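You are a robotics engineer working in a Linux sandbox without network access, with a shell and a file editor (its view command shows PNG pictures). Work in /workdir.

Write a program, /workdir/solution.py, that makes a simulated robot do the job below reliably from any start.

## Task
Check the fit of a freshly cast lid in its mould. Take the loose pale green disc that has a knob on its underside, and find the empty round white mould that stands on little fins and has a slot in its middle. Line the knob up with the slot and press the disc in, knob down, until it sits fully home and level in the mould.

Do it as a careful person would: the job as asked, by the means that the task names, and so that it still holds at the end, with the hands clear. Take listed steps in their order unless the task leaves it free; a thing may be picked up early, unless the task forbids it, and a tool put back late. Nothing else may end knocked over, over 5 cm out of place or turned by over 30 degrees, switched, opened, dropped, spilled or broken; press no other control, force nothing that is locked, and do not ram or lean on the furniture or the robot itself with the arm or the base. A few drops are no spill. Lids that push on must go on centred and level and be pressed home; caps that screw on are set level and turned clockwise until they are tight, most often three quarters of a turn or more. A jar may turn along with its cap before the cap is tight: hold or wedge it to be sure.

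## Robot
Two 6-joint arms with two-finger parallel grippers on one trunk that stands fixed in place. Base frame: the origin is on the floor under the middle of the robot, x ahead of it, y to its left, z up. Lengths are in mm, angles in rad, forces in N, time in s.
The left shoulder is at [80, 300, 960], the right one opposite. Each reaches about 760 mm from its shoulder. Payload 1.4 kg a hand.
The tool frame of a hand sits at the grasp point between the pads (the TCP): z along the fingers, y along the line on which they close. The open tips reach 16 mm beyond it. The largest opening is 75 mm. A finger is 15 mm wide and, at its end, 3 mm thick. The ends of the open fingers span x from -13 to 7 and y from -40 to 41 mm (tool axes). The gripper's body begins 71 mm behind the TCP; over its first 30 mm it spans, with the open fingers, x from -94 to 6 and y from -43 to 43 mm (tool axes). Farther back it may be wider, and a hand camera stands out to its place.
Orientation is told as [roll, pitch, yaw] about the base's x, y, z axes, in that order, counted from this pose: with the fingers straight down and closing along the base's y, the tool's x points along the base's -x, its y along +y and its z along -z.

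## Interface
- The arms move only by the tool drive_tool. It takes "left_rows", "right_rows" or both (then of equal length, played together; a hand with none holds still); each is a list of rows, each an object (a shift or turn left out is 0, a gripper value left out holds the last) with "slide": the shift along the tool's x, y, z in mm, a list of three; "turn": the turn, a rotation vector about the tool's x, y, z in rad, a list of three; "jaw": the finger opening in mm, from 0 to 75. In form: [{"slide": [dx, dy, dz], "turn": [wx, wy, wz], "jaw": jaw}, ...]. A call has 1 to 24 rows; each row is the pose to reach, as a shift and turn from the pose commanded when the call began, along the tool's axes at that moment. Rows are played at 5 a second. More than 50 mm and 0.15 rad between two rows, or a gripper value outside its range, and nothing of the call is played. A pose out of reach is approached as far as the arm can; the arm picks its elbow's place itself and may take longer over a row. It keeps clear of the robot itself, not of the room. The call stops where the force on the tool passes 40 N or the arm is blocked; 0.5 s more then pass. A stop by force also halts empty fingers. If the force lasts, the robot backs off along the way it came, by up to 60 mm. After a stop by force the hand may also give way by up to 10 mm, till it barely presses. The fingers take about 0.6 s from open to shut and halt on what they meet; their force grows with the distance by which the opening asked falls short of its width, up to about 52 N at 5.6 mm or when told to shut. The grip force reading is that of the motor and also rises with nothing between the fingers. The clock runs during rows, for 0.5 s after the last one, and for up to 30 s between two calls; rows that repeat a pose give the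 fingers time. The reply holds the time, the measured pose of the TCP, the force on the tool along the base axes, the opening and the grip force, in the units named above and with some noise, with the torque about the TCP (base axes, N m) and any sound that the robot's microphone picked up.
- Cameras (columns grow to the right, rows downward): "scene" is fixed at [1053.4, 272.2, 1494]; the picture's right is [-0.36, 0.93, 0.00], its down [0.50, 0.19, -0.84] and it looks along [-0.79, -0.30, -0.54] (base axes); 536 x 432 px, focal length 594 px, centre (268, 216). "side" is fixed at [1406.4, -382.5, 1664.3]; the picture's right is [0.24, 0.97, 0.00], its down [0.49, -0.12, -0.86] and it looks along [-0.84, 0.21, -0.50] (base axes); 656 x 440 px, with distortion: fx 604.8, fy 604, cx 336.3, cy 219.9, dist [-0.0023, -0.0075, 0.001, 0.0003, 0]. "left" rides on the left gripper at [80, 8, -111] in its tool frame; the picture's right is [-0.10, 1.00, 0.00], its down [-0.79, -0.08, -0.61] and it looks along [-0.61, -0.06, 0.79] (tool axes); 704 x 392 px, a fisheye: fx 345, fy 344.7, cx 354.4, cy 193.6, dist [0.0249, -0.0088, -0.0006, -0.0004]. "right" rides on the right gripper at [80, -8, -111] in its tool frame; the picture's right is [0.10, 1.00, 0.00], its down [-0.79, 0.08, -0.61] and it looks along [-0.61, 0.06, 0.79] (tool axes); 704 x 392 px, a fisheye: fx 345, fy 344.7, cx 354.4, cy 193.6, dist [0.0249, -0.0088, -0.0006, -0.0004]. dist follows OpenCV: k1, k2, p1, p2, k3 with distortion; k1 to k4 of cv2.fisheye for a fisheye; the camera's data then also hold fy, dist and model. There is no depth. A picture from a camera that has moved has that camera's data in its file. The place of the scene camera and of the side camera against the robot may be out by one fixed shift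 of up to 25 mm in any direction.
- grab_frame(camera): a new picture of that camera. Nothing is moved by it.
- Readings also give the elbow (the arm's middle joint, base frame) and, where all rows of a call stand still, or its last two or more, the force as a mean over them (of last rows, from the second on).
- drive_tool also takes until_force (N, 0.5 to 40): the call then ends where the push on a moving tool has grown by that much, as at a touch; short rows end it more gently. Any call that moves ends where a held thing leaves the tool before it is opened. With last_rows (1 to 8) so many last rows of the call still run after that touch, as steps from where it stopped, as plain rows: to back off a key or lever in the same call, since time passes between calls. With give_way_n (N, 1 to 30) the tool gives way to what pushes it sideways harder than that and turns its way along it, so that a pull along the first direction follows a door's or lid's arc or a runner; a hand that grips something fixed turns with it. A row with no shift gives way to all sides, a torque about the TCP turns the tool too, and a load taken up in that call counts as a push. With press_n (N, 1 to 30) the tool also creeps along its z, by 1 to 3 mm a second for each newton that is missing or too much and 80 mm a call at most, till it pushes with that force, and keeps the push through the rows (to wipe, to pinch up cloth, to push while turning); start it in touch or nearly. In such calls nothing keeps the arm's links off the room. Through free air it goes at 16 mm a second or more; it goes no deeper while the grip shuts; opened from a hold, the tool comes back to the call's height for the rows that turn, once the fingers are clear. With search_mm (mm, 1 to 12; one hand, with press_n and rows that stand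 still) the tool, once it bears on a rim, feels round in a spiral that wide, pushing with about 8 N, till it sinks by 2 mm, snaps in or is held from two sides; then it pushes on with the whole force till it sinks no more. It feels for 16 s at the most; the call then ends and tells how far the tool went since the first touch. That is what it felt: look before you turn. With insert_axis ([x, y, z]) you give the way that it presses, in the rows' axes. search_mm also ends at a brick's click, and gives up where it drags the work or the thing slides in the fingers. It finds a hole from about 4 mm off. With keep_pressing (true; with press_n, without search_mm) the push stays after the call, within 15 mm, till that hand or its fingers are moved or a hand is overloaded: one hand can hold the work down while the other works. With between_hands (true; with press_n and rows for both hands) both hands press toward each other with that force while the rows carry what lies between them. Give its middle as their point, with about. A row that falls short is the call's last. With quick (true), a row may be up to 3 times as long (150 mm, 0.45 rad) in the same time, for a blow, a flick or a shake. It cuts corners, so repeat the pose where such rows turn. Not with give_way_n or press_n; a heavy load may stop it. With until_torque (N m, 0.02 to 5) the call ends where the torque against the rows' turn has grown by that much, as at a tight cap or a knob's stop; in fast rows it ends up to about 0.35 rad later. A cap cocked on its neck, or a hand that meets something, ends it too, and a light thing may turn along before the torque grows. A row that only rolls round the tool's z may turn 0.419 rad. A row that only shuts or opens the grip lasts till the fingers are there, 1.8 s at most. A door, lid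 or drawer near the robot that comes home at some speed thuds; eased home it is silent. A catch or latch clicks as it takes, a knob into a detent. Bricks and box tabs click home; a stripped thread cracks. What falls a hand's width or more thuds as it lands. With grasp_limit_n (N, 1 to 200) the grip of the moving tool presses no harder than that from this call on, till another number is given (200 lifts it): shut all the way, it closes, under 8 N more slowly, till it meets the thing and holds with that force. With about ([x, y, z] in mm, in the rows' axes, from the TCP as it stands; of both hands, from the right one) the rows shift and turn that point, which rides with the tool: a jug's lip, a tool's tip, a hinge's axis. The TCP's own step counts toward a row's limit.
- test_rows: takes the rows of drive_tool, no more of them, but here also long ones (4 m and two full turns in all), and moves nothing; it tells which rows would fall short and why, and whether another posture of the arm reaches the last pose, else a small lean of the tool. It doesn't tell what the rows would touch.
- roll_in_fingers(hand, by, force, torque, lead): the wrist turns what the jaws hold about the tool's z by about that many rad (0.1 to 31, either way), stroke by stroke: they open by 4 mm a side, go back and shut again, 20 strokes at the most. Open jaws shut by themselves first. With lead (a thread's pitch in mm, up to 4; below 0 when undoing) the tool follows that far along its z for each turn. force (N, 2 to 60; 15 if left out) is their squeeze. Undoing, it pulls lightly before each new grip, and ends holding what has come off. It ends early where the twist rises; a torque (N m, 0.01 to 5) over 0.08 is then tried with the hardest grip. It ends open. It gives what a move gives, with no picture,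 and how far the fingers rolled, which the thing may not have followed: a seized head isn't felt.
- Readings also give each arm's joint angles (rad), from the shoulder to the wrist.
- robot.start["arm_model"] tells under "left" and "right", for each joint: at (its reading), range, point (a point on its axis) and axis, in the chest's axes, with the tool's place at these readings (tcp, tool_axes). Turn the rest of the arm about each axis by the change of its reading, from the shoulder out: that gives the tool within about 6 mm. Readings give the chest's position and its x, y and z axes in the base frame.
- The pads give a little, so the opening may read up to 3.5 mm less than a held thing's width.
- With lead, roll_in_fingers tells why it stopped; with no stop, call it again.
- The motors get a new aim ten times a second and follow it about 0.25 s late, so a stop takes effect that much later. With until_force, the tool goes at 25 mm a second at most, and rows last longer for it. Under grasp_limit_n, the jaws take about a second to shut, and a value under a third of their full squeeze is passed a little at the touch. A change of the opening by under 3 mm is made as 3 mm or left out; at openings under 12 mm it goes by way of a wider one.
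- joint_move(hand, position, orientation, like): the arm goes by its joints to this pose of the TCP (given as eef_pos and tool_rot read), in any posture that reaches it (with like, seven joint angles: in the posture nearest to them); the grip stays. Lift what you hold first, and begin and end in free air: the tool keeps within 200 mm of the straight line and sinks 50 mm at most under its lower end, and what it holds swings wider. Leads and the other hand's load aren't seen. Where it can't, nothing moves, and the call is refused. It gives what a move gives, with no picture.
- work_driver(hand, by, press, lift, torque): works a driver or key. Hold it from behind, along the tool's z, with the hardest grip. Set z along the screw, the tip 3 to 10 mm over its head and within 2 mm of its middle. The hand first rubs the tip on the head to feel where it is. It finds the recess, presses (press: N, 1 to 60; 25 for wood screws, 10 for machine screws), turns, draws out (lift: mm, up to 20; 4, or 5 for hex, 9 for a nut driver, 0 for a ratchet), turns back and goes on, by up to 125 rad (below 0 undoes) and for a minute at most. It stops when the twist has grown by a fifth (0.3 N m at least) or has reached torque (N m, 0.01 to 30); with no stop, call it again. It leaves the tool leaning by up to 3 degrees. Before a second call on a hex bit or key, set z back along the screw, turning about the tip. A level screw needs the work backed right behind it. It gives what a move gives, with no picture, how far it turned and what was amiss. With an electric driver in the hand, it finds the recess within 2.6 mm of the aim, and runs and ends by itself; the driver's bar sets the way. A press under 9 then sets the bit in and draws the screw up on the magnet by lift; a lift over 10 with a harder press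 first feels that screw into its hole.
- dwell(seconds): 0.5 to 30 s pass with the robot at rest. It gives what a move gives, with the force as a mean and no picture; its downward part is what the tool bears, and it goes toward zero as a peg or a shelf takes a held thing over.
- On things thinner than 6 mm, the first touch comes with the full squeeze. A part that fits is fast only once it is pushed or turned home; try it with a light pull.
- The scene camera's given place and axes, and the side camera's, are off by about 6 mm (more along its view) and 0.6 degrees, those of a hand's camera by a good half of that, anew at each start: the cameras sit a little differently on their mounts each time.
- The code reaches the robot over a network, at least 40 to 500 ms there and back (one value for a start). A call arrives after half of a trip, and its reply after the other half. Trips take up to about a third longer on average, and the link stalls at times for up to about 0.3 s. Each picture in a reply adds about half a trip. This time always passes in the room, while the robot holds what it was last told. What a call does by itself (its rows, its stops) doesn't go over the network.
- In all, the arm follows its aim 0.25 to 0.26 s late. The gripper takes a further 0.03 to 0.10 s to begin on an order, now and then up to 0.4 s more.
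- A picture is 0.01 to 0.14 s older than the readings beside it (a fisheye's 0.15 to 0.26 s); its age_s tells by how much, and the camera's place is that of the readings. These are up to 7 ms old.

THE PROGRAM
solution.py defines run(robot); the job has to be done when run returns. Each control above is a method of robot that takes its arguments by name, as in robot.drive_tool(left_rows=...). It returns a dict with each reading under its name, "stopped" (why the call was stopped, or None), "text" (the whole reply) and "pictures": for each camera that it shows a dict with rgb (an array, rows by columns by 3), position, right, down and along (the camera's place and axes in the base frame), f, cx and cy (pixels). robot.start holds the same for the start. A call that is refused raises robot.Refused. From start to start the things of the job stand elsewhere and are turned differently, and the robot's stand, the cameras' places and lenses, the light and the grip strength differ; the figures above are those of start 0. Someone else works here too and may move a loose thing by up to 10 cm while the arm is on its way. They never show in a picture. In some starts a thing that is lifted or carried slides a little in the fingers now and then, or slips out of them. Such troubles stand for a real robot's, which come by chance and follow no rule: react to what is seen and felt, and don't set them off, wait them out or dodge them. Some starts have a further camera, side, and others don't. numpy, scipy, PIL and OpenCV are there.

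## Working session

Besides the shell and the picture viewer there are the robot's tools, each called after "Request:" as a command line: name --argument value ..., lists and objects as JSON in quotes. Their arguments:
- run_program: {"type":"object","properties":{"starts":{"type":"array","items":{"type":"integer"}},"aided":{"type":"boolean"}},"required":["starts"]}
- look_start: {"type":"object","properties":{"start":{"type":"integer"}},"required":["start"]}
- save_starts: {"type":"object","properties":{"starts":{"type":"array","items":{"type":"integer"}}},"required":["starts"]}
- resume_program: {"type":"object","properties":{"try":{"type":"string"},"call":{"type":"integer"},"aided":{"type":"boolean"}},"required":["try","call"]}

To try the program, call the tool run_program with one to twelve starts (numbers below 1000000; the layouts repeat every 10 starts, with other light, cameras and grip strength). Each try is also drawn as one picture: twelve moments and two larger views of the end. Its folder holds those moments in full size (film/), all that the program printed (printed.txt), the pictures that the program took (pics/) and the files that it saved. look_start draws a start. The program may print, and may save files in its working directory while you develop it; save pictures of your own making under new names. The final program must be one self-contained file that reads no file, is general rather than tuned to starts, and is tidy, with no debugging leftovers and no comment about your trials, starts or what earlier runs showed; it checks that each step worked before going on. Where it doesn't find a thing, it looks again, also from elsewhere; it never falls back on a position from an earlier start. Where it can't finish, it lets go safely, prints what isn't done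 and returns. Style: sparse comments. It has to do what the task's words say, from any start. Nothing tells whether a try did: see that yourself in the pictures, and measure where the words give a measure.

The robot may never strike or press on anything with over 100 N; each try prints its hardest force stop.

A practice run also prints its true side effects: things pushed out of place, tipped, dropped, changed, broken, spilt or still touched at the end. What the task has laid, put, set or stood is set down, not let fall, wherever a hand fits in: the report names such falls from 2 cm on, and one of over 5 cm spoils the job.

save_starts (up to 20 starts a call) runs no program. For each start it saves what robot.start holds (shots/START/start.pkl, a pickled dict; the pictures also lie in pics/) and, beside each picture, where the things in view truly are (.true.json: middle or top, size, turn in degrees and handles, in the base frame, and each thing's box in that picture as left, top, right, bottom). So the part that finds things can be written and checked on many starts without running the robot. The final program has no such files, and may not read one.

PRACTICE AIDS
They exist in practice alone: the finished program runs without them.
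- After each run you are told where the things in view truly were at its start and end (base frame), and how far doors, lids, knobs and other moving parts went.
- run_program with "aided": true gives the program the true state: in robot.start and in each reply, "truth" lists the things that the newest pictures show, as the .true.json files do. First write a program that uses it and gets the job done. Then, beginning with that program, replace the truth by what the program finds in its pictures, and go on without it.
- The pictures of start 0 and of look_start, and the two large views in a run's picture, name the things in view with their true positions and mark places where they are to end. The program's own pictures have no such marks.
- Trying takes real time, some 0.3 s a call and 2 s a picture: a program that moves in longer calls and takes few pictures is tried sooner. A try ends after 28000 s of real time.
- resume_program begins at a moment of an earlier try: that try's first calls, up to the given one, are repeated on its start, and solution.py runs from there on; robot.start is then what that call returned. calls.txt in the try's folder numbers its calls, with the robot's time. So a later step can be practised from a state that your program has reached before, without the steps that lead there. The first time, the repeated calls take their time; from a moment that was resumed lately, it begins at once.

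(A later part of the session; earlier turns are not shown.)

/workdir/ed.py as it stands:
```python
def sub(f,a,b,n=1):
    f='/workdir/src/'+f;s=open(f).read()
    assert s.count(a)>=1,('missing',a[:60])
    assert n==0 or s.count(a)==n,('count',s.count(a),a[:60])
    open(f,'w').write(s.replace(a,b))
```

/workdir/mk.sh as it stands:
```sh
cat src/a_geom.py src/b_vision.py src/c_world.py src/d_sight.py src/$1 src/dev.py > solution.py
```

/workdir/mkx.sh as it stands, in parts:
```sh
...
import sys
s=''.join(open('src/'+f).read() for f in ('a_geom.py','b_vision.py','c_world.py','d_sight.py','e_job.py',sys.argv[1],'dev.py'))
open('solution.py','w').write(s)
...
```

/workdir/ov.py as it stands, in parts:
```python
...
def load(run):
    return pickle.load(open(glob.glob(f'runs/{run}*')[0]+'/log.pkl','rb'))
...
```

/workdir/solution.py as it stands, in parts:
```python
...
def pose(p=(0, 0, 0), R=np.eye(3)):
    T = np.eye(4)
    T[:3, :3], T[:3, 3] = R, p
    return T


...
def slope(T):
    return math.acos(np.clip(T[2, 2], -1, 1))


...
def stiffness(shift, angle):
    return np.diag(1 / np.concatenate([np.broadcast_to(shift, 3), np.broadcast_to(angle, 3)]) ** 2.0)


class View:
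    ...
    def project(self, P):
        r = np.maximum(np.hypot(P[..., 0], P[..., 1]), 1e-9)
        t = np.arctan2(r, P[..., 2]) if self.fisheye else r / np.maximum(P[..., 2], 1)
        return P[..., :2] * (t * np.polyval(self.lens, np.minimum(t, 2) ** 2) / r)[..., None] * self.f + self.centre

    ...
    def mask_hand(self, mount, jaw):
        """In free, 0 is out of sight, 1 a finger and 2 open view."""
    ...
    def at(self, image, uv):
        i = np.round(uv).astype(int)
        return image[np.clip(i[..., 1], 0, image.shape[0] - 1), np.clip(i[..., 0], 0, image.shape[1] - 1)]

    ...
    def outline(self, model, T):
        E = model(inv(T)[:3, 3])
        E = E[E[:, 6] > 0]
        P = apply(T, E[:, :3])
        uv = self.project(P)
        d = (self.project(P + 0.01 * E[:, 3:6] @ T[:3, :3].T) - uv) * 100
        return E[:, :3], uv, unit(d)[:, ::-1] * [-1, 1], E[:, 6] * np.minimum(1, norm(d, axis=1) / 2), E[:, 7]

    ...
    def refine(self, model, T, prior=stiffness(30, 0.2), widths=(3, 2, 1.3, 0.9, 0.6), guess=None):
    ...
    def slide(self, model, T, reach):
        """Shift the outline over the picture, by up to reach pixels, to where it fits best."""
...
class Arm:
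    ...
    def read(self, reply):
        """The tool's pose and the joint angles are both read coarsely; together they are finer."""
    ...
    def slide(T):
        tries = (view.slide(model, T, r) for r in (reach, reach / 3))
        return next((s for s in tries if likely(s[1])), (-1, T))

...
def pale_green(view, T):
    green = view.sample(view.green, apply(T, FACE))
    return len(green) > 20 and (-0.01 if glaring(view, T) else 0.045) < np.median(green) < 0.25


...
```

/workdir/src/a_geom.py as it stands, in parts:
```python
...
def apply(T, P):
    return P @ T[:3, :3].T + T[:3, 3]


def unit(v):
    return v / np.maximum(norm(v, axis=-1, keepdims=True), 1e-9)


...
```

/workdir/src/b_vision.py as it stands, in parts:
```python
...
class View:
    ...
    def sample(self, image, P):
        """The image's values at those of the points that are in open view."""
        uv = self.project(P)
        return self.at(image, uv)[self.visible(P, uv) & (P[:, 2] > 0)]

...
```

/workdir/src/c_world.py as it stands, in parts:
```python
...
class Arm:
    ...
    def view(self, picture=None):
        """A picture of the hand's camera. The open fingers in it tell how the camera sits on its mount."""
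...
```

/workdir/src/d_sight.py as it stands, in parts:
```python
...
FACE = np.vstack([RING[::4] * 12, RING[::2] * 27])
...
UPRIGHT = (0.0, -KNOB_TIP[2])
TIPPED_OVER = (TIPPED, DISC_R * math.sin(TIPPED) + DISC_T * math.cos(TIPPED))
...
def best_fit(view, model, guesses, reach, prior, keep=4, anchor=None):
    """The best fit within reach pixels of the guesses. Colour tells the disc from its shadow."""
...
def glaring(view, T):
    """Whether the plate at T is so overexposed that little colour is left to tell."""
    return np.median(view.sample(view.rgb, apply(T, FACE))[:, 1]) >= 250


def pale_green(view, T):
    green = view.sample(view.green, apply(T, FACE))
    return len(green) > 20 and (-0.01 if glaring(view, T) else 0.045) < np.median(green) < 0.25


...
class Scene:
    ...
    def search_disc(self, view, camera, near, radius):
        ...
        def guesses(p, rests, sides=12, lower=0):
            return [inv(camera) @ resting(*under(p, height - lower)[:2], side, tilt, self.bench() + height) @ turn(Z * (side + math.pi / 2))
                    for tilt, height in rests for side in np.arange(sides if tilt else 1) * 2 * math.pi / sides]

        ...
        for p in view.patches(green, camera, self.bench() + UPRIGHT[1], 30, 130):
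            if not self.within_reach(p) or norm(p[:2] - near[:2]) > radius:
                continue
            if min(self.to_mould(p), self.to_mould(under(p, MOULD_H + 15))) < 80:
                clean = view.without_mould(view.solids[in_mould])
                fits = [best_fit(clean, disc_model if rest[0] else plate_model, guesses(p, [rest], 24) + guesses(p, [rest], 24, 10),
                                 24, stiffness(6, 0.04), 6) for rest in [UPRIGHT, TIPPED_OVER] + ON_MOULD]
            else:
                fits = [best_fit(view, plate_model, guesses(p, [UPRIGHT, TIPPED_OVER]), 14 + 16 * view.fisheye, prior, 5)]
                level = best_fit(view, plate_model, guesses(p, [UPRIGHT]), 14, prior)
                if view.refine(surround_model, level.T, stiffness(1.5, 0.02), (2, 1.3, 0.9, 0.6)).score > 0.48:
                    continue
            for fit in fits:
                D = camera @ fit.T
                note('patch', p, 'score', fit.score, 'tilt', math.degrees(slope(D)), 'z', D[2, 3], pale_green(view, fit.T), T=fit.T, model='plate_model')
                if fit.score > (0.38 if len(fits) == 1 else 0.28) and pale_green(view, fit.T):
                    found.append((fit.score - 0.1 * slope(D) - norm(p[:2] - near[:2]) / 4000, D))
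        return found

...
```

```bash
cd /workdir; cat src/e_job.py; cat src/dev.py
```

```text
SQUEEZE, PINCH, HOVER, CAMERA_R, EASY_REACH = 62.0, 32.0, 27.0, 18.0, 625.0
TURNS, TILTS = np.radians(np.arange(0, 360, 5)), np.radians(np.arange(-6, 59, 4))
# Tool poses in the disc's frame that grip it across its rim, by turn and tilt.
GRASPS = np.array([[pose(-Z * DISC_T / 2, leaning(a, t)) @ pose(-GRIP) for t in TILTS] for a in TURNS])


def hand_points(jaw):
    """Balls that stand for the hand, as rows of middle and radius."""
    edges = np.vstack([FINGER[1:], segment(FINGER[3], FINGER[4], 4)[0], segment(FINGER[4], FINGER[5], 3)[0]])
    half = np.vstack([edges + Y * jaw / 2, [[8, 43, -71], [-94, 43, -71], [11, 72, -60], [8, 0, -71]]])
    camera = [[80, 0, -111, CAMERA_R], [50, 0, -115, 12]]
    return np.vstack([np.pad(np.vstack([half, half * [1, -1, 1]]), ((0, 0), (0, 1))), camera])


class Job(Scene):
    def __init__(self, robot):
        super().__init__(robot)
        self.arm, self.mould_sure, self.pressed = self.arms[0], False, False
        self.last_seen, self.mould_place, self.home, self.spots, self.front = None, None, None, [], math.inf

    # Moving about

    def clearance(self, T, jaw=OPEN, loads=False):
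        """The least gap between the hand and the bench or mould; with loads, the disc counts too."""
        balls, things = hand_points(jaw), [(self.mould(), MOULD_R, 0)]
        if loads and self.held is not None:
            balls = np.vstack([balls, np.pad(apply(self.held, np.vstack([RING[::10] * DISC_R - Z * DISC_T, KNOB_TIP])), ((0, 0), (0, 1)))])
        elif loads and self.last_seen is not None:
            things.append((self.plate(), DISC_R, DISC_R * math.sin(slope(self.plate()))))
        P = balls[:, :3] @ np.swapaxes(T[..., :3, :3], -1, -2) + T[..., None, :3, 3]
        gap = P[..., 2] - self.bench()
        for M, radius, top in things:
            gap = np.minimum(gap, np.maximum(norm(P[..., :2] - M[:2, 3], axis=-1) - radius, P[..., 2] - M[2, 3] - top))
        return (gap - balls[:, 3]).min(-1)

    def travel(self, arm, goal, jaw=None):
        """Go to the goal in joint space, raising the shoulder where the way isn't clear. A load is carried low."""
        end, up = arm.joints(goal), -0.004 * SHOULDER
        path = np.linspace(arm.q, end, 2 + int(abs(end - arm.q).max() / 0.04))

        def lift(q):
            for k in range(0 if self.held is None else -20, 80):
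                if self.clearance(arm.pose_at(q + k * up), arm.jaw, True) > (16 if self.held is None or k < 0 else 9):
                    break
            return k

        lifts = [lift(q) for q in path]
        lifts = [max(lifts[max(i - 2, 0):i + 3]) for i in range(len(path))]
        arm.follow([q + k * up for q, k in zip(path, lifts)] + [end], 30, jaw)

    def park(self, arm):
        if not arm.parked:
            goal = pose(arm.base + [210, 0, 75], leaning(0, deg(15)))
            self.travel(arm, goal) if arm.tool()[0, 3] > goal[0, 3] + 120 else arm.go(goal, 25)
            arm.parked = True

    def use(self, arm):
        if arm is not self.arm:
            self.park(self.arm)
        self.arm = arm
        return arm

    def nearest(self, p):
        return min(self.arms, key=lambda arm: arm.distance(p))

    def survey(self, arm, p, far, elevation, aside=0.0):
        """Take a picture of p from about that distance, elevation and side."""
        poses, costs = [], []
        for more in range(0, 400, 25):
            for higher in range(-18, 40, 6):
                for share in (1, 0.5, 0):
                    a, e = arm.azimuth(p) + aside * share, deg(max(12, elevation + higher))
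                    eye = p + (far + more) * (Z * math.sin(e) - heading(a) * math.cos(e))
                    poses.append(pose(eye, leaning(a, deg(69) - e)) @ pose(-arm.mount[:3, 3]))
                    costs.append(more / 40 + abs(higher) / 5 + abs(aside) * (1 - share) * 4)
        poses = np.array(poses)
        fine = (arm.room(poses) > 8) & (self.clearance(poses, OPEN, True) > 14)
        if not fine.any():
            raise Setback("no place to look from")
        self.travel(arm, poses[np.where(fine, costs, np.inf).argmin()], OPEN if self.held is None else None)
        return arm.view()

    def all_views(self, widely):
        """Pictures of the bench with their cameras' poses: the fixed ones, or a sweep of both hands."""
        if not widely:
            for arm in self.arms:
                self.park(arm)
            yield from ((view, view.given) for view in self.fixed_views())
            return
        for arm in self.arms:
            for azimuth in (0.4, -0.1, -0.6):
                p = arm.base * [1, 1, 0] + 560 * heading(azimuth * np.sign(arm.base[1])) + Z * self.bench()
                yield self.survey(self.use(arm), p, 380, 38), arm.camera()

    # Finding things

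    def check_mould(self, arm):
        for far, elevation, aside in ((260, 36, 0), (210, 28, 0.4), (260, 36, -0.4)):
            view = self.survey(arm, self.mould()[:3, 3], far, elevation, aside)
            if not self.see_mould(arm, view):
                found = self.search_mould(view, arm.camera())
                if not found:
                    continue
                self.guess_mould(max(found, key=lambda f: f[0])[1], 15)
                if not self.see_mould(arm, view):
                    continue
            return True
        return False

    def find_mould(self):
        if self.mould_place is not None and self.check_mould(self.arm):
            return
        for widely in (False, True):
            found = [f for view, camera in self.all_views(widely) for f in self.search_mould(view, camera)]
            for _, M in sorted(found, key=lambda f: -f[0])[:3]:
                self.guess_mould(M, 20)
                if self.check_mould(self.use(self.nearest(M[:3, 3]))):
                    return
        raise Setback("the mould isn't to be seen")

    def check_disc_at_mould(self, arm, near):
        views = []
        for far, elevation, aside in ((220, 44, 0), (200, 20, 0.5), (200, 20, -0.5), (190, 28, 0)):
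            view = self.survey(arm, near, far, elevation, aside)
            self.see_mould(arm, view)
            views.append((view, arm.camera()))
        D = self.best_in_all(views, near)
        if D is not None:
            self.guess_disc(D, 3)
            self.see_disc(arm, view)
            for aside in (0.5, -0.5):
                view = self.survey(arm, D[:3, 3], 190, 15, aside)
                self.see_mould(arm, view)
                self.see_disc(arm, view)
        return D is not None

    def check_disc(self, arm):
        """Look at the disc from several sides, till its place and the knob's direction are known."""
        hits = misses = 0
        for far, elevation, aside in [(280, 36, 0), (200, 17, 0.5), (200, 17, -0.5), (200, 22, 0), (230, 15, 0.9), (230, 15, -0.9)]:
            near = self.plate()[:3, 3]
            view = self.survey(arm, near, far, elevation, aside)
            self.see_mould(arm, view)
            if not (hits and self.see_disc(arm, view)):
                if hits:
                    view = self.survey(arm, near, 320, 40)
                found, hits = self.search_disc(view, arm.camera(), near, 170), 0
                if found:
                    self.guess_disc(max(found, key=lambda f: f[0])[1], 12)
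                if self.to_mould(self.plate()[:3, 3]) < 70:
                    return self.check_disc_at_mould(arm, self.plate()[:3, 3])
                if not (found and self.see_disc(arm, view)):
                    misses += 1
                    if misses > 1:
                        return False
                    continue
            hits += 1
            if hits > 2 and (self.knob_known() or not self.upright):
                break
        return hits > 1

    def find_disc(self):
        if self.last_seen is None or not self.check_disc(self.use(self.nearest(self.last_seen))):
            near = self.mould()[:3, 3] if self.last_seen is None else self.last_seen
            if not any(self.try_sightings(widely, near) for widely in (False, True)):
                raise Setback("the disc isn't to be seen")
        self.last_seen = self.plate()[:3, 3]

    def try_sightings(self, widely, near):
        found = [f for view, camera in self.all_views(widely) for f in self.search_disc(view, camera, near, 700)]
        for _, D in sorted(found, key=lambda f: -f[0])[:3]:
            self.guess_disc(D, 20)
            if self.check_disc(self.use(self.nearest(D[:3, 3]))):
                return True
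        return False

    def find_spots(self):
        """Bare places on the bench where the disc can be stood: level with the nearer of the two things, or nearer."""
        disc, views = self.plate()[:3, 3], [(view, view.given) for view in self.fixed_views()]
        self.front = min(self.front, disc[0], self.mould()[0, 3])
        view = self.survey(self.arm, np.array([self.front, 0, self.bench()]), 340, 45)
        self.see_mould(self.arm, view)
        view.solids = {}
        views.append((view, self.arm.camera()))

        def bare(p):
            P = p + np.vstack([RING[::6] * r for r in (15, 35, 55)])
            P = P[norm((P - disc)[:, :2], axis=1) > 80]
            shades = [view.sample(view.light, apply(inv(camera), P)) for view, camera in views]
            return not len(P) or any(len(s) > 0.8 * len(P) and s.min() > 0.7 and np.ptp(s) < 0.2 for s in shades)

        self.spots = [disc]
        for y in range(-320, 321, 40):
            for x in np.arange(self.front, min(self.front - 1, 490), -45):
                if not bare(np.array([x, y, self.bench()])):
                    break
                self.spots.append(np.array([x, y, self.bench()]))
        note('spots', ' '.join('%d,%d' % (p[0], p[1]) for p in self.spots))

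    # Choosing grasps. A margin below zero rules a pose out.

    def margin(self, arm, T):
        return np.minimum(arm.room(T) - 3, 4 * (self.clearance(T) - 1))

    def pick_margin(self, arm, T):
        margins = [self.margin(arm, T), self.margin(arm, backed(T, 25)), self.margin(arm, backed(T, 55)), arm.room(raised(T, 10)) - 3]
        return np.minimum(np.min(margins, 0), 15)

    def insert_margin(self, arm, G, flip):
        T = self.mould() @ turn(Z * flip) @ G
        tilt = np.degrees(np.arccos(-G[..., 2, 2])) * np.sign(-G[..., 2, 0])
        q, room = arm.solve(raised(T, 34))
        margin = np.minimum(np.minimum(room, arm.room(raised(T, 9))) - 5, 4 * (self.clearance(raised(T, 17)) - 3))
        margin = np.minimum(np.minimum(margin, 2 * (tilt - 31)), 20)
        return np.where(margin > 0, margin * (1 - 0.015 * abs(tilt - 43) - 0.15 * abs(q[..., 4])), margin)

    def insert_margins(self, arm, G):
        return np.maximum(self.insert_margin(arm, G, 0), self.insert_margin(arm, G, math.pi))

    def stands(self):
        """Places to stand the disc on, and for each turn and place how well a new grasp leads into the mould."""
        places = [p for p in self.spots if self.to_mould(p) > 115 and not self.in_the_way(p)]
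        S = np.array([pose([p[0], p[1], self.bench() + UPRIGHT[1]]) for p in places])
        if not places:
            raise Setback("no place to stand the disc")
        margins = {arm: self.pick_margin(arm, S[:, None, None] @ GRASPS) for arm in self.arms}
        worth = []
        for arm in self.arms:
            onward = self.insert_margins(arm, GRASPS) - 2 * (arm is not self.arm)
            worth.append([np.where(m > 0, onward + 0.5 * m, m - 500).max((1, 2))
                          for m in (np.roll(margins[arm], -k, 1) for k in range(len(TURNS)))])
        return S, margins, np.max(worth, 0)

    def choose_grasp(self, arms):
        """The arm and grasp that lead into the mould best, at once or by way of standing the disc up anew."""
        _, margins, worth = self.stands()
        options = []
        for arm in arms:
            here = self.pick_margin(arm, self.disc() @ GRASPS)
            direct = self.insert_margins(arm, GRASPS) if self.knob_known() else -1
            stand = np.max([np.where(m > 0, np.minimum(worth[k], 20)[:, None, None] + 0.3 * m, -1e4).max(0)
                            for k in range(len(TURNS)) for m in [np.roll(margins[arm], -k, 1)]], 0)
            upright = 0.1 * np.degrees(abs(TILTS - deg(42)))
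            value = np.where(direct > 3, 30 + direct, stand - upright) + 0.8 * here - 3 * (arm is not self.arm)
            value = np.where(here > 0, value, -1e5)
            i = np.unravel_index(value.argmax(), value.shape)
            note('option', arm.side, value[i], 'here', here[i], 'direct', np.broadcast_to(direct, value.shape)[i], 'stand', stand[i], np.degrees([TURNS[i[0]], TILTS[i[1]]]))
            options.append((value[i], arm, GRASPS[i]))
        value, arm, G = max(options, key=lambda option: option[0])
        return (arm, G) if value > -5e3 else (None, None)

    # The steps

    def too_far(self):
        return self.nearest(self.mould()[:3, 3]).distance(self.mould()[:3, 3]) > EASY_REACH + 25

    def in_the_way(self, p):
        """Whether a disc at p would be hit when the mould is drawn nearer."""
        M = self.mould()[:3, 3]
        lane = M - np.outer(np.arange(0, 240, 20), heading(self.nearest(M).azimuth(M)))
        return self.too_far() and norm((lane - p)[:, :2], axis=1).min() < 115

    def draw_mould(self):
        """Pinch the mould's wall and slide it to where a hand can work over it."""
        arm = self.use(self.nearest(self.mould()[:3, 3]))
        if not self.check_mould(arm):
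            raise Setback("the mould isn't to be seen")
        M, azimuth, options = self.mould(), arm.azimuth(self.mould()[:3, 3]), []
        for side in (1, -1):
            for skew in (0.05, 0.12, 0.2, 0.3):
                p = M[:3, 3] + heading(azimuth + side * (math.pi / 2 + 0.2 + skew)) * (RECESS_R + MOULD_R) / 2 - 4 * Z
                for tilt in range(40, 66):
                    T = pose(p, leaning(azimuth + side * 0.2, deg(tilt))) @ pose(-FINGERTIP)
                    options.append((min(arm.room(raised(T, 14)), 7) - 20 * skew - 0.5 * tilt, inv(M) @ T))
        G = max(options, key=lambda option: option[0])[1]
        self.travel(arm, backed(raised(M @ G, 18), 20), PINCH)
        for height in (12, 4, 0, 0, 0):
            if not self.see_mould(arm, arm.view()):
                arm.lift(25)
                raise Setback("the mould has moved")
            miss = apply(self.mould() @ G, FINGERTIP) - apply(arm.tool(), FINGERTIP)
            note('pinching', height, miss)
            if not height and miss[2] > -1.2 and norm(miss) < 4:
                break
            arm.go(raised(self.mould() @ G, height), 4, free=height > 0)
        if self.home is None:
            self.home = self.mould()
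        self.mould_sure = False
        arm.fingers(9.5)
        self.guess_mould(self.mould(), 8)
        self.see_mould(arm, arm.view())
        note('pinch', arm.jaw, diff(self.mould() @ G, arm.tool()), truths())
        if arm.jaw > 10:
            before, M = arm.tool(), self.mould()
            twisted = (diff(M, self.home)[5] + math.pi / 4) % (math.pi / 2) - math.pi / 4
            goal = pose(heading(azimuth) * (EASY_REACH - arm.distance(M[:3, 3])) + Z / 2) @ M @ turn(Z * twisted)
            arm.go(goal @ inv(M) @ before, 5, free=False)
            self.guess_mould(arm.tool() @ inv(before) @ M, 8)
            note('drawn', truths())
        arm.fingers(PINCH)
        arm.lift(25)

    def astray(self):
        return self.home is not None and self.to_mould(self.home[:3, 3]) > 24

    def return_mould(self, arm):
        """Push the mould back to where it stood, with a finger to either side of its middle."""
        way = (self.home - self.mould())[:3, 3] * [1, 1, 0]
        azimuth, gap = math.atan2(way[1], way[0]), 50
        p = self.home[:3, 3] - unit(way) * (math.sqrt(MOULD_R ** 2 - gap ** 2 / 4) + 4) - 7 * Z
        poses = np.array([pose(p, leaning(azimuth, deg(tilt))) @ pose(-FINGER[1] * [1, 0, 1]) for tilt in range(42, 58, 2)])
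        T = poses[np.argmax(np.minimum(arm.room(poses), 6))]
        self.travel(arm, pose(-way - 22 * unit(way)) @ T, gap)
        self.see_mould(arm, arm.view())
        arm.go(pose((self.mould() - self.home)[:3, 3] - 6 * unit(way)) @ T, 5)
        arm.go(T, 5, free=False)
        self.guess_mould(pose(way - 4 * unit(way)) @ self.mould(), 8)
        arm.go(pose(-25 * unit(way)) @ arm.tool(), 8)
        note('returned', truths())

    def touch_pose(self, arm, p, above):
        """The steepest pose that has the fingertips at p and leaves room to come down on it."""
        poses = np.array([pose(p, leaning(arm.azimuth(p), deg(tilt))) @ pose(-FINGERTIP) for tilt in range(24, 64, 2)])
        return poses[np.argmax(np.minimum(arm.room(raised(poses, above)), 12))]

    def right_disc(self):
        """Rock a disc that lies tipped on the mould up onto its knob, by its high side."""
        D = self.plate()
        arm, low = self.use(self.nearest(D[:3, 3])), heading(low_side(D))
        arc = [apply(D, KNOB_TIP) + rot(np.cross(Z, low) * a) @ (-22 * low - KNOB_TIP) for a in np.linspace(slope(D), deg(2), 6)]
        T = pose(-arc[-1]) @ self.touch_pose(arm, arc[-1], 36)
        self.travel(arm, pose(arc[0] + 22 * Z) @ T, 0)
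        self.see_mould(arm, arm.view())
        shift = self.plate()[:3, 3] - D[:3, 3]
        arm.follow([arm.joints(pose(p + shift) @ T) for p in [arc[0] + 5 * Z] + arc], 2.5, free=False)
        arm.lift(35, 4)
        note('righted', truths())

    def rake_disc(self):
        """Pull a disc that can't be gripped where it lies nearer, by its near edge."""
        D = self.plate()
        arm = self.use(self.nearest(D[:3, 3]))
        toward = -heading(arm.azimuth(D[:3, 3]))
        top = D[:3, 3] + 24 * unit(toward - D[:3, 2] * (toward @ D[:3, 2]))
        p = np.append(top[:2], self.bench() + 9 + MOULD_H * (self.to_mould(top) < MOULD_R))
        high = top[2] - p[2] + 14
        T = self.touch_pose(arm, p, high)
        self.travel(arm, raised(T, high), 0)
        arm.go(T, 4, free=False)
        pull = np.linspace(0, 50, 12)
        arm.push([pose(toward * s) @ T for s in pull], [toward - 2 * Z] * len(pull))
        arm.lift(55)
        note('raked', truths())

    def pick(self, arm, G):
        self.travel(arm, backed(self.disc() @ G, 55), OPEN)
        G = inv(self.plate()) @ self.disc() @ G
        for back in (20, 0, 0, 0, None):
            if not self.see_disc(arm, arm.view()):
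                arm.go(backed(arm.tool(), 45))
                raise Setback("the disc has moved")
            goal = self.plate() @ G
            miss = abs(diff(goal, arm.tool())[:3])
            note('approach', back, diff(goal, arm.tool()) * [1, 1, 1, 57, 57, 57], truths())
            if back is None or (miss < [2.0, 1.6, 2.5]).all():
                break
            if miss[2] < 2.5:
                arm.trim(arm.tool()[:3, 3], goal[:3, 3] - arm.tool()[:3, 3])
            else:
                arm.go(backed(goal, back), 8 if miss[2] > 8 else 4)
        held = inv(arm.tool()) @ self.disc()
        arm.fingers(SQUEEZE)
        if not 65 < arm.jaw < 71:
            self.let_go(arm)
            raise Setback("the fingers didn't close on the disc's rim")
        self.held, self.pressed = held, False
        arm.lift(10 if self.upright else 14)
        self.watch(arm)

    def watch(self, arm, needed=True):
        """Fix the held disc and the mould in one picture; tell whether the mould was seen."""
        view = arm.view()
        self.last_seen = (arm.tool() @ self.held)[:3, 3]
        if arm.jaw < SQUEEZE + 1.5:
            raise Setback("the disc has slipped out")
        if not self.see_held(arm, view) and needed:
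            self.votes[:] = 0
            raise Setback("the disc has shifted in the fingers")
        return self.see_mould(arm, view)

    def let_go(self, arm):
        arm.fingers(OPEN)
        if self.held is not None:
            D = arm.tool() @ self.held
            self.guess_disc(D, 4)
            self.last_seen, self.held = D[:3, 3], None
        arm.go(raised(backed(arm.tool(), 45), 4), free=False)

    def stand(self, arm):
        """Stand the disc on its knob, turned so that a better grasp can be had."""
        S, _, worth = self.stands()
        D = S @ np.array([turn(Z * a) for a in TURNS])[:, None]
        margin = self.pick_margin(arm, D @ inv(self.held))
        way = norm(S[:, :2, 3] - self.last_seen[:2], axis=1)
        value = np.where(margin > 0, worth + 0.5 * margin - way / 100, margin - 1e4)
        D = D[np.unravel_index(value.argmax(), value.shape)]
        note('stand', value.max(), D[:3, 3], math.degrees(math.atan2(D[1, 0], D[0, 0])))
        self.travel(arm, raised(D, 12) @ inv(self.held))
        for height in (4, -0.5):
            self.watch(arm, False)
            arm.go(raised(D, height) @ inv(self.held), 3, free=height > 0)
        self.watch(arm, False)
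        self.let_go(arm)
        note('stood', truths())

    def insert(self, arm):
        """Bring the knob over the slot by sight, lower it in and let the disc down into the recess."""
        flip = max((0, math.pi), key=lambda a: self.insert_margin(arm, inv(self.held), a))

        def slot():
            return self.mould() @ turn(Z * flip)

        def over(height):
            return raised(slot(), height) @ inv(self.held)

        def look():
            if not self.watch(arm):
                self.mould_sure = False
                raise Setback("the mould has moved")
            D = inv(slot()) @ arm.tool() @ self.held
            note('REL tip', apply(D, KNOB_TIP), np.degrees(diff(np.eye(4), D)[3:]), truths())
            return D

        def centre(D, point, across, bounds, heights, free):
            for _ in range(8):
                miss = np.array([0, across]) - apply(D, point)[:2]
                if not heights[0] < D[2, 3] < heights[1]:
                    arm.lift(np.mean(heights) - D[2, 3], 3, free)
                elif (abs(miss) > bounds).any():
                    arm.trim(apply(slot() @ D, point), slot()[:2, :2] @ miss, free)
                else:
                    break
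                D = look()
            return D

        back = heading(low_side(over(0))) * 45
        self.travel(arm, pose(-back) @ over(36))
        look()
        arm.go(over(35), 8)
        look()
        for across in (0, 0, 0.8, -0.8, 0):
            arm.go(over(HOVER + 1), 4)
            D = look()
            if norm(diff(np.eye(4), D)[3:]) > deg(2):
                arm.go(over(HOVER + 1), 4)
                D = look()
            D = centre(D, KNOB_TIP, across, [1.0, 0.35], (HOVER - 4, HOVER + 5), True)
            arm.lift(14 - D[2, 3], 3)
            D = look()
            if apply(D, KNOB_TIP)[2] < -RECESS_D - 2.4:
                break
            arm.lift(HOVER + 2 - D[2, 3], 4)
            look()
        else:
            self.votes[:] = 0
            raise Setback("the knob didn't find the slot")
        lowest = max(5, -apply(inv(self.held), hand_points(arm.jaw)[:-2, :3])[:, 2].min())
        D = centre(D, 0 * Z, 0, [0.6, 1.2], (lowest - 2, lowest + 4), False)
        if D[2, 3] > 17:
            raise Setback("the knob is stuck in the slot")
        self.let_go(arm)
        note('released', truths())

    def inspect(self, arm):
        for elevation, aside in ((26, 0), (32, 0.4), (32, -0.4)):
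            D = self.see_seated(arm, self.survey(arm, self.mould()[:3, 3], 195, elevation, aside))
            if D is not None:
                return D
        return None

    def press(self, arm, D):
        """Press on the disc with the shut fingers; if it sits cocked, rub it towards its low side too."""
        way = heading(low_side(self.mould() @ D)) * (slope(D) > deg(1.5))
        p = apply(self.mould(), D[:3, 3]) - 10 * way + Z * 10 * math.sin(slope(D))
        T = self.touch_pose(arm, p, 22)
        self.travel(arm, raised(T, 20), 0)
        self.see_seated(arm, arm.view())
        arm.go(raised(T, 1), 4, free=False)
        rub = [0, 0, 0, 0.3, 0.6, 1, 1, 1, 0, 0, 0, 0, 0]
        down = [1, 2, 3, 3, 3, 3, 3, 3, 5, 6, 6, 3, 0]
        arm.push([pose(3 * r * way - Z * r * norm(way)) @ T for r in rub[:8]], [2.5 * r * way - f * Z for r, f in zip(rub, down[:8])])
        note('rubbed', apply(arm.tool(), FINGERTIP) - p, arm.reply[arm.side + '_wrist_force'], truths())
        T = arm.tool()
        arm.push([T] * 5, [-f * Z for f in down[8:]])
        note('pressed', apply(arm.tool(), FINGERTIP) - p, truths())
        arm.lift(25)
        self.pressed = True

    def seat(self):
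        """Press the disc home. Tells whether it is home; False if it isn't down in the mould at all."""
        near = self.home is None and self.arm.distance(self.mould()[:3, 3]) < 680
        arm = self.arm if near else self.use(self.nearest(self.mould()[:3, 3]))
        slack = 1
        for _ in range(8):
            D = self.inspect(arm)
            note('INSPECT', truths())
            if D is None or D[2, 3] > 12:
                return False
            if not (self.pressed and D[2, 3] < 1.1 * slack and slope(D) < deg(1.8) * slack):
                self.press(arm, D)
            elif self.astray():
                self.return_mould(arm)
                slack = 3
            else:
                return True
        raise Setback("the disc doesn't go fully home")

    def step(self):
        """Take the job one step further from wherever it stands; tell whether it is done."""
        if self.held is not None:
            if self.mould_sure and self.knob_known() and self.insert_margins(self.arm, inv(self.held)) > -2:
                self.insert(self.arm)
            else:
                self.stand(self.arm)
            return False
        if self.last_seen is not None and self.to_mould(self.last_seen) < 45 and self.seat():
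            return True
        if not self.mould_sure:
            self.find_mould()
            self.mould_sure, self.mould_place = True, self.mould()[:3, 3]
        self.find_disc()
        if self.to_mould(self.last_seen) < 8 and self.last_seen[2] < self.mould()[2, 3] + 8:
            return False
        if self.too_far() and not self.in_the_way(self.last_seen):
            self.draw_mould()
            return False
        if not self.spots:
            self.find_spots()
        arm, G = self.choose_grasp(self.arms)
        if arm is not None and arm is not self.arm:
            if not self.check_disc(self.use(arm)):
                raise Setback("the disc has moved")
            arm, G = self.choose_grasp([arm])
        if arm is not None:
            self.pick(arm, G)
        elif self.to_mould(self.plate()[:3, 3]) < MOULD_R:
            self.right_disc()
        else:
            self.rake_disc()
        return False

    def recover(self):
        arm = self.arm
        self.guess_mould(self.mould(), 4)
        if self.held is not None and arm.jaw < SQUEEZE + 1.5:
            arm.lift(30)
            self.let_go(arm)
        elif self.held is not None:
            arm.lift(15)

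    def finish(self):
        """Leave nothing in the hand, and the hands clear."""
        for _ in range(3):
            try:
                if self.held is not None:
                    self.stand(self.arm)
                self.park(self.arm)
                return
            except (Setback, self.robot.Refused) as setback:
                print("Setback:", setback)


def run(robot):
    job, done, setbacks = Job(robot), False, 0
    for _ in range(30):
        try:
            if setbacks:
                job.recover()
            done, setbacks = job.step(), 0
        except (Setback, robot.Refused) as setback:
            setbacks += 1
            print("Setback:", setback)
            note('SETBACK', str(setback), truths())
        if done or setbacks > 4:
            break
    job.finish()
    print("The disc sits home and level in the mould." if done else "Not done: the disc isn't seated in the mould.")




import pickle, time
np.set_printoptions(precision=2, suppress=True, linewidth=200)
NOTES = []
def note(*a, **k):
    NOTES.append((len(Recorder.log), ' '.join(x if isinstance(x, str) else ('%.2f' % x if isinstance(x, float) else str(x)) for x in a), k))
class Recorder:
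    log = []
    def __init__(s, robot):
        s.robot, s.start, s.Refused = robot, robot.start, robot.Refused
        s.log.append(('start', {}, robot.start))
    def __getattr__(s, name):
        def call(**kw):
            r = getattr(s.robot, name)(**kw); s.log.append((name, kw, r)); return r
        return call
def truth(name='knobbed disc casting'):
    for _, _, r in Recorder.log[::-1]:
        for t in r.get('truth') or []:
            if t['name'] == name: return t
def truths():
    t, m = truth(), truth('mould knob small')
    return 'TRUTH %s %s %s | %s %s' % (t['centre'], (t['yaw'] + 90) % 180, t['tilt'], m['top'], (m['yaw'] + 90) % 180) if t and m else ''
_run = run
def run(robot):
    try: _run(Recorder(robot))
    finally:
        pickle.dump((Recorder.log, NOTES), open('log.pkl', 'wb'))
        open('notes.txt', 'w').write('\n'.join('%d %s' % n[:2] for n in NOTES) + '\n')
```

```bash
cd /workdir; cat t_search.py ts.sh ev.py; sh mk.sh e_job.py; python3 t_search.py solution.py 0 019_start74:14 019_start74:16 013_start9:53 014_start21:12 2>&1 | tail -40
```

```text
import glob,sys,pickle,time
exec(open(sys.argv[1]).read().split('_run = run')[0])
verbose=len(sys.argv)>3
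def note(*a,**k):
    if verbose: print('    ',*[round(x,2) if isinstance(x,float) else x for x in a])
class S(Scene):
    def __init__(s): pass
    def mould(s): return s.c['mould']
    def bench(s): return s.c['bench']
    def within_reach(s,p): return p[0]>280 and min(norm(p[:2]-[60,y]) for y in(300,-300))<830
s=S();n=ok=0;t0=time.process_time();R=[];W=[]
C=[c for f in sorted(glob.glob('/tmp/search_*.pkl')) for c in pickle.load(open(f,'rb')) if c['truth']]
C=[c for c in C if '%s:%d'%(c['run'],c['i']) in sys.argv[3:]] if verbose else C[int(sys.argv[2])::2]
for c in C:
    s.c=c;v=View(c['pic']);t=c['truth'];p=np.array(t['centre'])
    if v.fisheye: v.mask_hand(c['mount'],c['jaw'])
    P=apply(inv(c['camera']),p);uv=v.project(P)
    if P[2]<0 or v.at(v.free,uv)<2 or not(20<uv[0]<v.free.shape[1]-20 and 10<uv[1]<v.free.shape[0]-10): continue
    f=s.search_disc(v,c['camera'],c['near'],c['radius']);n+=1
    b=max(f,key=lambda f:f[0]) if f else None
    W+=[x[0] for x in f if norm(x[1][:2,3]-p[:2])>70]
    if b and norm(b[1][:2,3]-p[:2])<55 and abs(math.degrees(slope(b[1]))-t['tilt'])<15: ok+=1;R.append(b[0])
    else: print('%s:%d'%(c['run'],c['i']),c['name'],p,t['tilt'],b and (round(float(b[0]),2),np.round(b[1][:3,3]),round(math.degrees(slope(b[1])))))
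print(ok,n,np.percentile(R+[1],[0,10,50]),'wrong',len(W),np.percentile(W+[0],[50,90,100]),(time.process_time()-t0)/n)
sh mk.sh e_job.py; (python3 t_search.py solution.py 0 >/tmp/r1.txt & python3 t_search.py solution.py 1 >/tmp/r2.txt; wait); cat /tmp/r1.txt /tmp/r2.txt | sort
import sys,glob,pickle,numpy as np,re
for d in sorted(glob.glob(f'runs/{sys.argv[1]}*')):
    L,N=pickle.load(open(d+'/log.pkl','rb'))
    out=[];prev=None
    for i,(n,k,r) in enumerate(L):
        jaw=[r.get(s+'_gripper_width') for s in('left','right')]
        if jaw[0] is not None: held=any(63<j<72 for j in jaw)
        for t in r.get('truth') or []:
            if t['name']=='knobbed disc casting':
                c=np.array(t['centre'])
                if prev is not None and not held and not pheld and (np.linalg.norm(c-prev)>12 or abs(t['tilt']-pt)>8): out.append('%d:MOVED%d/t%d'%(i,np.linalg.norm(c-prev),t['tilt']))
                prev,pheld,pt=c,held,t['tilt']
    tags=[]
    for i,s,_ in N:
        w=s.split()[0]
        if w in('stood','released','righted','raked','drawn','returned','rubbed'): tags.append('%d:%s'%(i,w[:4])+('(%s)'%re.search(r'(\d+)\.0\] \S+ (\d+)',s).expand(r'\1,\2') if w in('released','stood') and 'TRUTH' in s else ''))
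        if w=='SETBACK': tags.append('%d:SB[%s]'%(i,s[8:].split('TRUTH')[0].strip()[-32:]))
    rel=sum(s.startswith('REL') for _,s,_ in N); slid=sum(s.startswith('held 1') or s.startswith('held 2.5') for _,s,_ in N)
    print(d[5:],len(L),'rel',rel,'slid',slid,'side' if 'side' in L[0][2]['pictures'] else '-',' '.join(sorted(out+tags,key=lambda s:int(s.split(':')[0]))))
     patch [425.26 -35.85 923.52] score 0.13 tilt 3.38 z 913.94 False
     patch [ 525.34 -134.91  923.52] score 0.32 tilt 5.99 z 934.28 True
013_start9:53 right [ 553. -107.  913.] 0 None
     patch [628.96 816.84 924.06] score 0.27 tilt 0.57 z 924.91 False
     patch [877.89 193.07 924.06] score 0.4 tilt 33.39 z 927.75 True
     patch [557.73 143.18 924.06] score 0.61 tilt 1.09 z 936.83 False
     patch [557.73 143.18 924.06] score 0.82 tilt 34.08 z 922.55 True
     patch [557.73 143.18 924.06] score 0.6 tilt 0.82 z 965.81 False
     patch [557.73 143.18 924.06] score 0.67 tilt 14.27 z 945.34 False
     patch [557.73 143.18 924.06] score 0.49 tilt 25.91 z 958.1 False
     patch [557.73 143.18 924.06] score 0.35 tilt 35.23 z 949.71 True
     patch [724.24  10.14 924.06] score 0.35 tilt 0.34 z 917.82 False
     patch [ 762.09 -100.56  924.06] score 0.4 tilt 33.95 z 919.06 True
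     patch [ 652.29 -135.14  924.06] score 0.59 tilt 1.21 z 930.33 True
     patch [ 649.51 -406.47  924.06] score 0.24 tilt 34.43 z 922.53 True
     patch [ 659.23 -491.36  924.06] score 0.42 tilt 34.7 z 923.43 True
014_start21:12 side [ 636. -148.  913.] 0 (0.76, array([539., 159., 923.]), 34)
     patch [539.44 -47.22 925.9 ] score 0.35 tilt 38.46 z 937.03 True
019_start74:14 right [544. -61. 913.] 0 None
     patch [559.4  -29.09 925.9 ] score 0.27 tilt 35.78 z 946.9 True
019_start74:16 right [544. -61. 913.] 0 None
0 4 [1. 1. 1.] wrong 5 [0.26 0.52 0.76] 1.1091308307499999
```

```bash
cd /workdir; cat > t_show.py <<'E'
import glob,sys,pickle,cv2,numpy as np
C=[c for f in sorted(glob.glob('/tmp/search_*.pkl')) for c in pickle.load(open(f,'rb')) if c['truth']]
ims=[]
for k in sys.argv[1:]:
    for c in C:
        if '%s:%d'%(c['run'],c['i'])==k:
            im=np.asarray(c['pic']['rgb'])[...,::-1].copy(); o=np.zeros((440,704,3),np.uint8); o[:im.shape[0],:im.shape[1]]=im; ims.append(o)
while len(ims)%2: ims.append(ims[0]*0)
cv2.imwrite('v/a.png',np.vstack([np.hstack(ims[i:i+2]) for i in range(0,len(ims),2)]))
E
python3 t_show.py 019_start74:14 019_start74:16 013_start9:53 014_start21:12
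```

```text
(no output)
```

View /workdir/v/a.png

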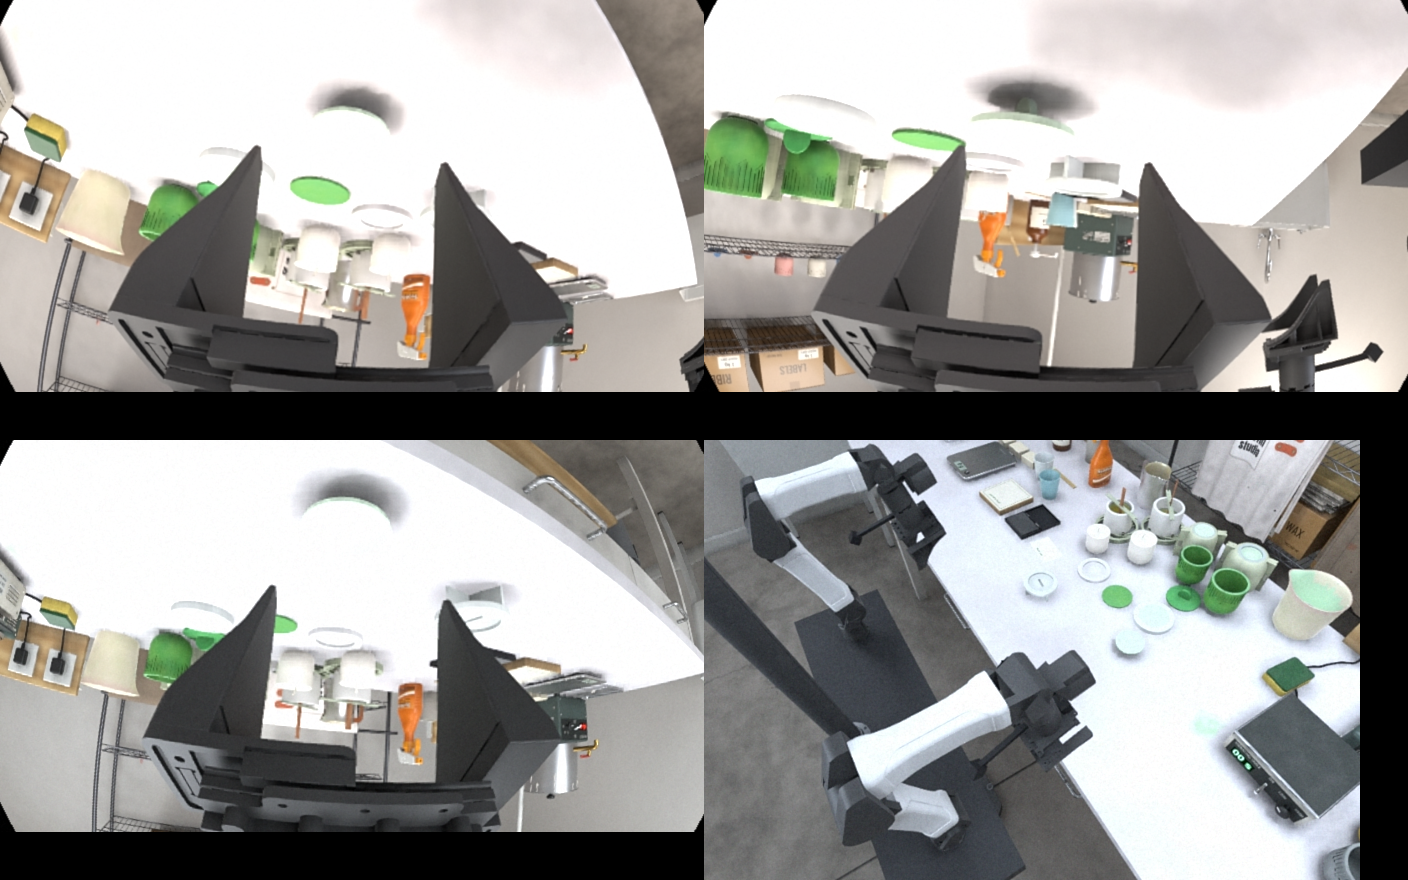

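```bash
cd /workdir; cat > t_blown.py <<'E'
import glob,sys,pickle,time
exec(open('solution.py').read().split('_run = run')[0])
C=[c for f in sorted(glob.glob('/tmp/search_*.pkl')) for c in pickle.load(open(f,'rb')) if c['truth']]
ims=[]
for c in C:
    if '%s:%d'%(c['run'],c['i']) not in sys.argv[1:]: continue
    v=View(c['pic']);v.mask_hand(c['mount'],c['jaw']);t=c['truth'];cam=c['camera']
    p=np.array(t['centre'],float);p[2]=926
    T=inv(cam)@pose(p)
    im=cv2.resize(np.asarray(c['pic']['rgb'])[...,::-1].copy(),None,fx=4,fy=4,interpolation=cv2.INTER_CUBIC)
    s,T2=v.slide(plate_model,T,30)
    f=v.refine(plate_model,T2,stiffness(8,0.07))
    print(c['run'],c['i'],'slide',s,(cam@T2)[:3,3],'fit',f.score,f.mass,f.seen,(cam@f.T)[:3,3],math.degrees(slope(cam@f.T)),pale_green(v,f.T),v.noise)
    _,uv,_,_,_=v.outline(plate_model,f.T)
    print('  blown share',v.at(v.blown,uv).mean(), 'min',np.percentile(v.at(v.rgb,uv).min(1),[10,30,50,70,90]))
    for u in uv: cv2.circle(im,tuple(np.int32(u*4+1.5)),1,(0,0,255) if v.at(v.blown,u) else (255,0,0),-1)
    u=np.int32(v.project(f.T[:3,3])*4);ims.append(np.pad(im,((300,300),(300,300),(0,0)))[u[1]+100:u[1]+450,u[0]+0:u[0]+600])
while len(ims)%2: ims.append(ims[0]*0)
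cv2.imwrite('v/a.png',np.vstack([np.hstack(ims[i:i+2]) for i in range(0,len(ims),2)]))
E
python3 t_blown.py 019_start74:14 019_start74:16 019_start74:18 019_start74:20 013_start9:53 013_start9:61
```

```text
013_start9 53 slide 0.37272409276732826 [ 558.21 -125.63  923.16] fit 0.5026434776912585 57.85746300528112 1.0 [ 561.1  -123.73  921.16] 1.8471932671599327 True 0.4211406707763672
  blown share 0.42857142857142855 min [152.8 239.  252.  254.  255. ]
013_start9 61 slide 0.37243814645619405 [ 557.11 -124.33  923.7 ] fit 0.5125195657374303 59.360157316131996 1.0 [ 557.88 -124.28  924.57] 3.2126632587629 True 0.42227256298065186
  blown share 0.46408839779005523 min [151. 238. 252. 254. 255.]
019_start74 14 slide 0.3974751989926706 [533.8  -38.34 928.7 ] fit 0.33685526389541653 41.47293059435475 1.0 [537.28 -37.85 929.49] 5.16818818649004 False 0.21388840675354004
  blown share 0.24043715846994534 min [149.2 171.  218.  233.  255. ]
019_start74 16 slide 0.4423895437278951 [530.49 -51.58 923.27] fit 0.38316293124034506 59.87593460132072 1.0 [534.52 -43.99 921.3 ] 4.526478239690304 False 0.31047773361206055
  blown share 0.0 min [133.1 168.  191.5 219.7 230.9]
019_start74 18 slide 0.3598389565675711 [533.4  -38.5  928.81] fit 0.36037116824563364 45.45360917223455 1.0 [535.23 -38.03 929.07] 4.5248496392507045 True 0.21083331108093262
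  blown share 0.24043715846994534 min [140.  173.6 216.  233.  255. ]
019_start74 20 slide 0.37254622355756273 [538.58 -59.31 919.33] fit 0.645091514372102 75.10859437394383 1.0 [539.02 -57.55 917.49] 4.031435279343739 True 0.33498454093933105
  blown share 0.31868131868131866 min [164.1 204.  230.  249.  254. ]
```

View /workdir/v/a.png

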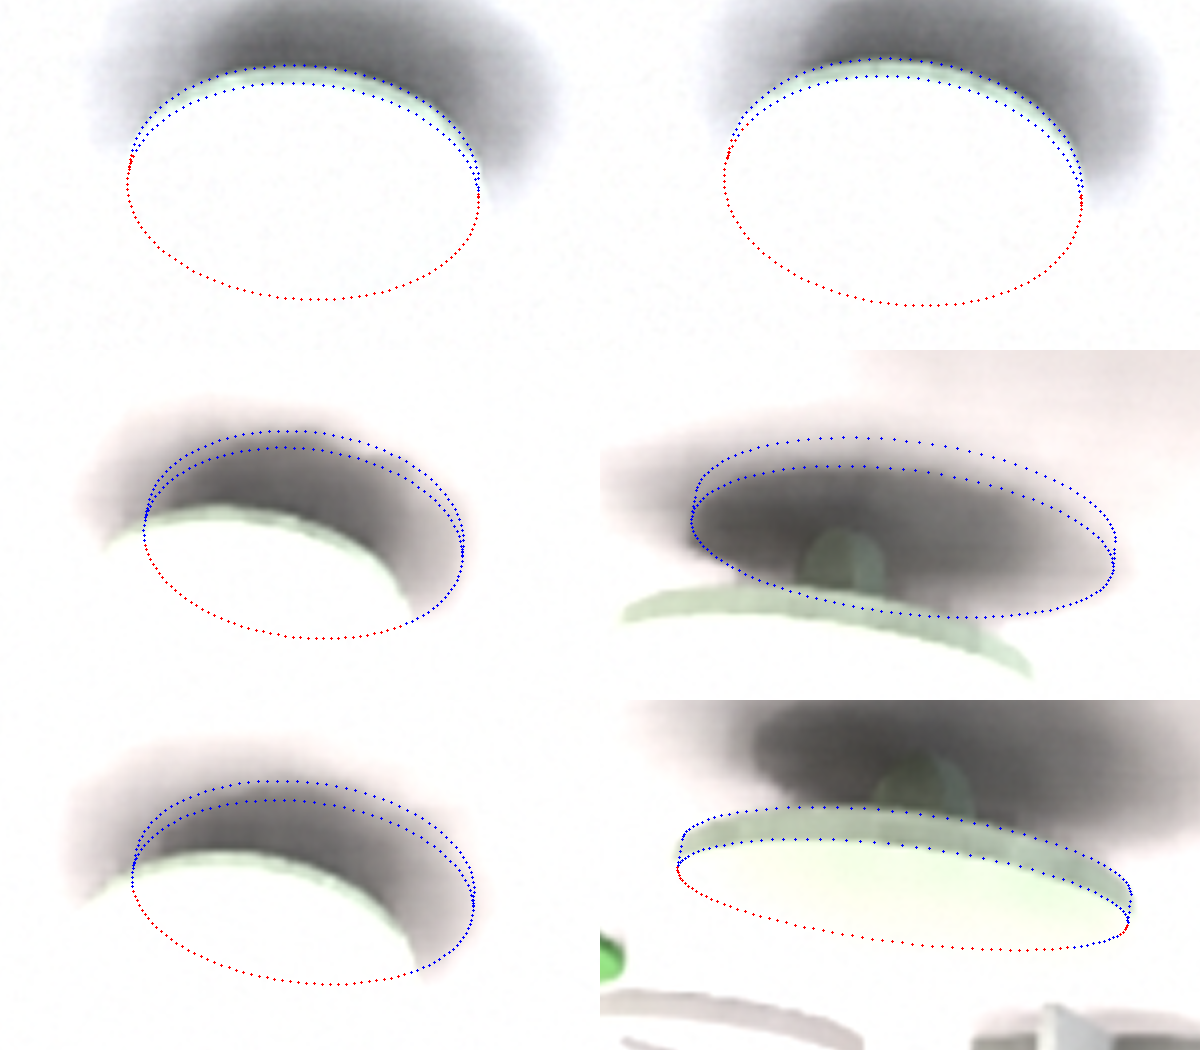

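```bash
cd /workdir; cp src/d_sight.py /tmp/d_sight_before.py; python3 - <<'E'
from ed import sub
sub('d_sight.py','''    green = view.sample(view.green, apply(T, FACE))
    return len(green) > 20 and (-0.01 if glaring(view, T) else 0.045) < np.median(green) < 0.25
''','''    green, rgb = (view.sample(image, apply(T, FACE)) for image in (view.green, view.rgb))
    if len(green) > 20 and glaring(view, T):
        return -0.01 < np.median(green) < 0.25 and np.mean((rgb[:, 1] > 240) | (green > 0.03)) > 0.85
    return len(green) > 20 and 0.045 < np.median(green) < 0.25
''')
sub('d_sight.py','''                fits = [best_fit(view, plate_model, guesses(p, [UPRIGHT, TIPPED_OVER]), 14 + 16 * view.fisheye, prior, 5)]
''','''                # In glare the patch is only the near rim.
                beyond = guesses(p + 25 * unit((p - eye) * [1, 1, 0]), [UPRIGHT])
                fits = [best_fit(view, plate_model, guesses(p, [UPRIGHT, TIPPED_OVER]) + beyond, 14 + 16 * view.fisheye, prior, 5)]
''')
sub('d_sight.py','''found.append((fit.score - 0.1 * slope(D)''','''found.append((fit.score * (0.5 + 0.5 * fit.seen) - 0.1 * slope(D)''')
E
sh ts.sh
```

```text
013_start13:15 scene [ 561. -104.  913.] 0 None
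014_start10:12 side [ 475. -160.  913.] 0 (0.54, array([867., 460., 938.]), 0)
014_start20:14 side [ 475. -160.  913.] 0 (0.43, array([849., 473., 933.]), 1)
018_start68:11 scene [ 481. -140.  913.] 0 (0.3, array([ 772., -166.,  917.]), 34)
019_start74:38 right [544. -61. 913.] 0 (0.47, array([865., 145., 916.]), 30)
019_start74:40 right [544. -61. 913.] 0 (0.34, array([676., -48., 916.]), 29)
019_start74:42 right [544. -61. 913.] 0 None
019_start75:12 side [ 559. -280.  913.] 0 (0.4, array([902., 431., 941.]), 1)
019_start79:15 scene [ 553. -107.  913.] 0 (0.3, array([ 566., -163.,  925.]), 35)
020_start75:12 side [ 559. -280.  913.] 0 (0.4, array([902., 431., 941.]), 1)
020_start87:14 side [ 604. -153.  913.] 0 (0.35, array([676., 473., 920.]), 33)
102 109 [0.36 0.54 0.69] wrong 36 [0.28 0.4  0.47] 0.8576376947614678
105 109 [0.36 0.55 0.7 ] wrong 37 [0.27 0.39 0.6 ] 0.8782965483394497
```

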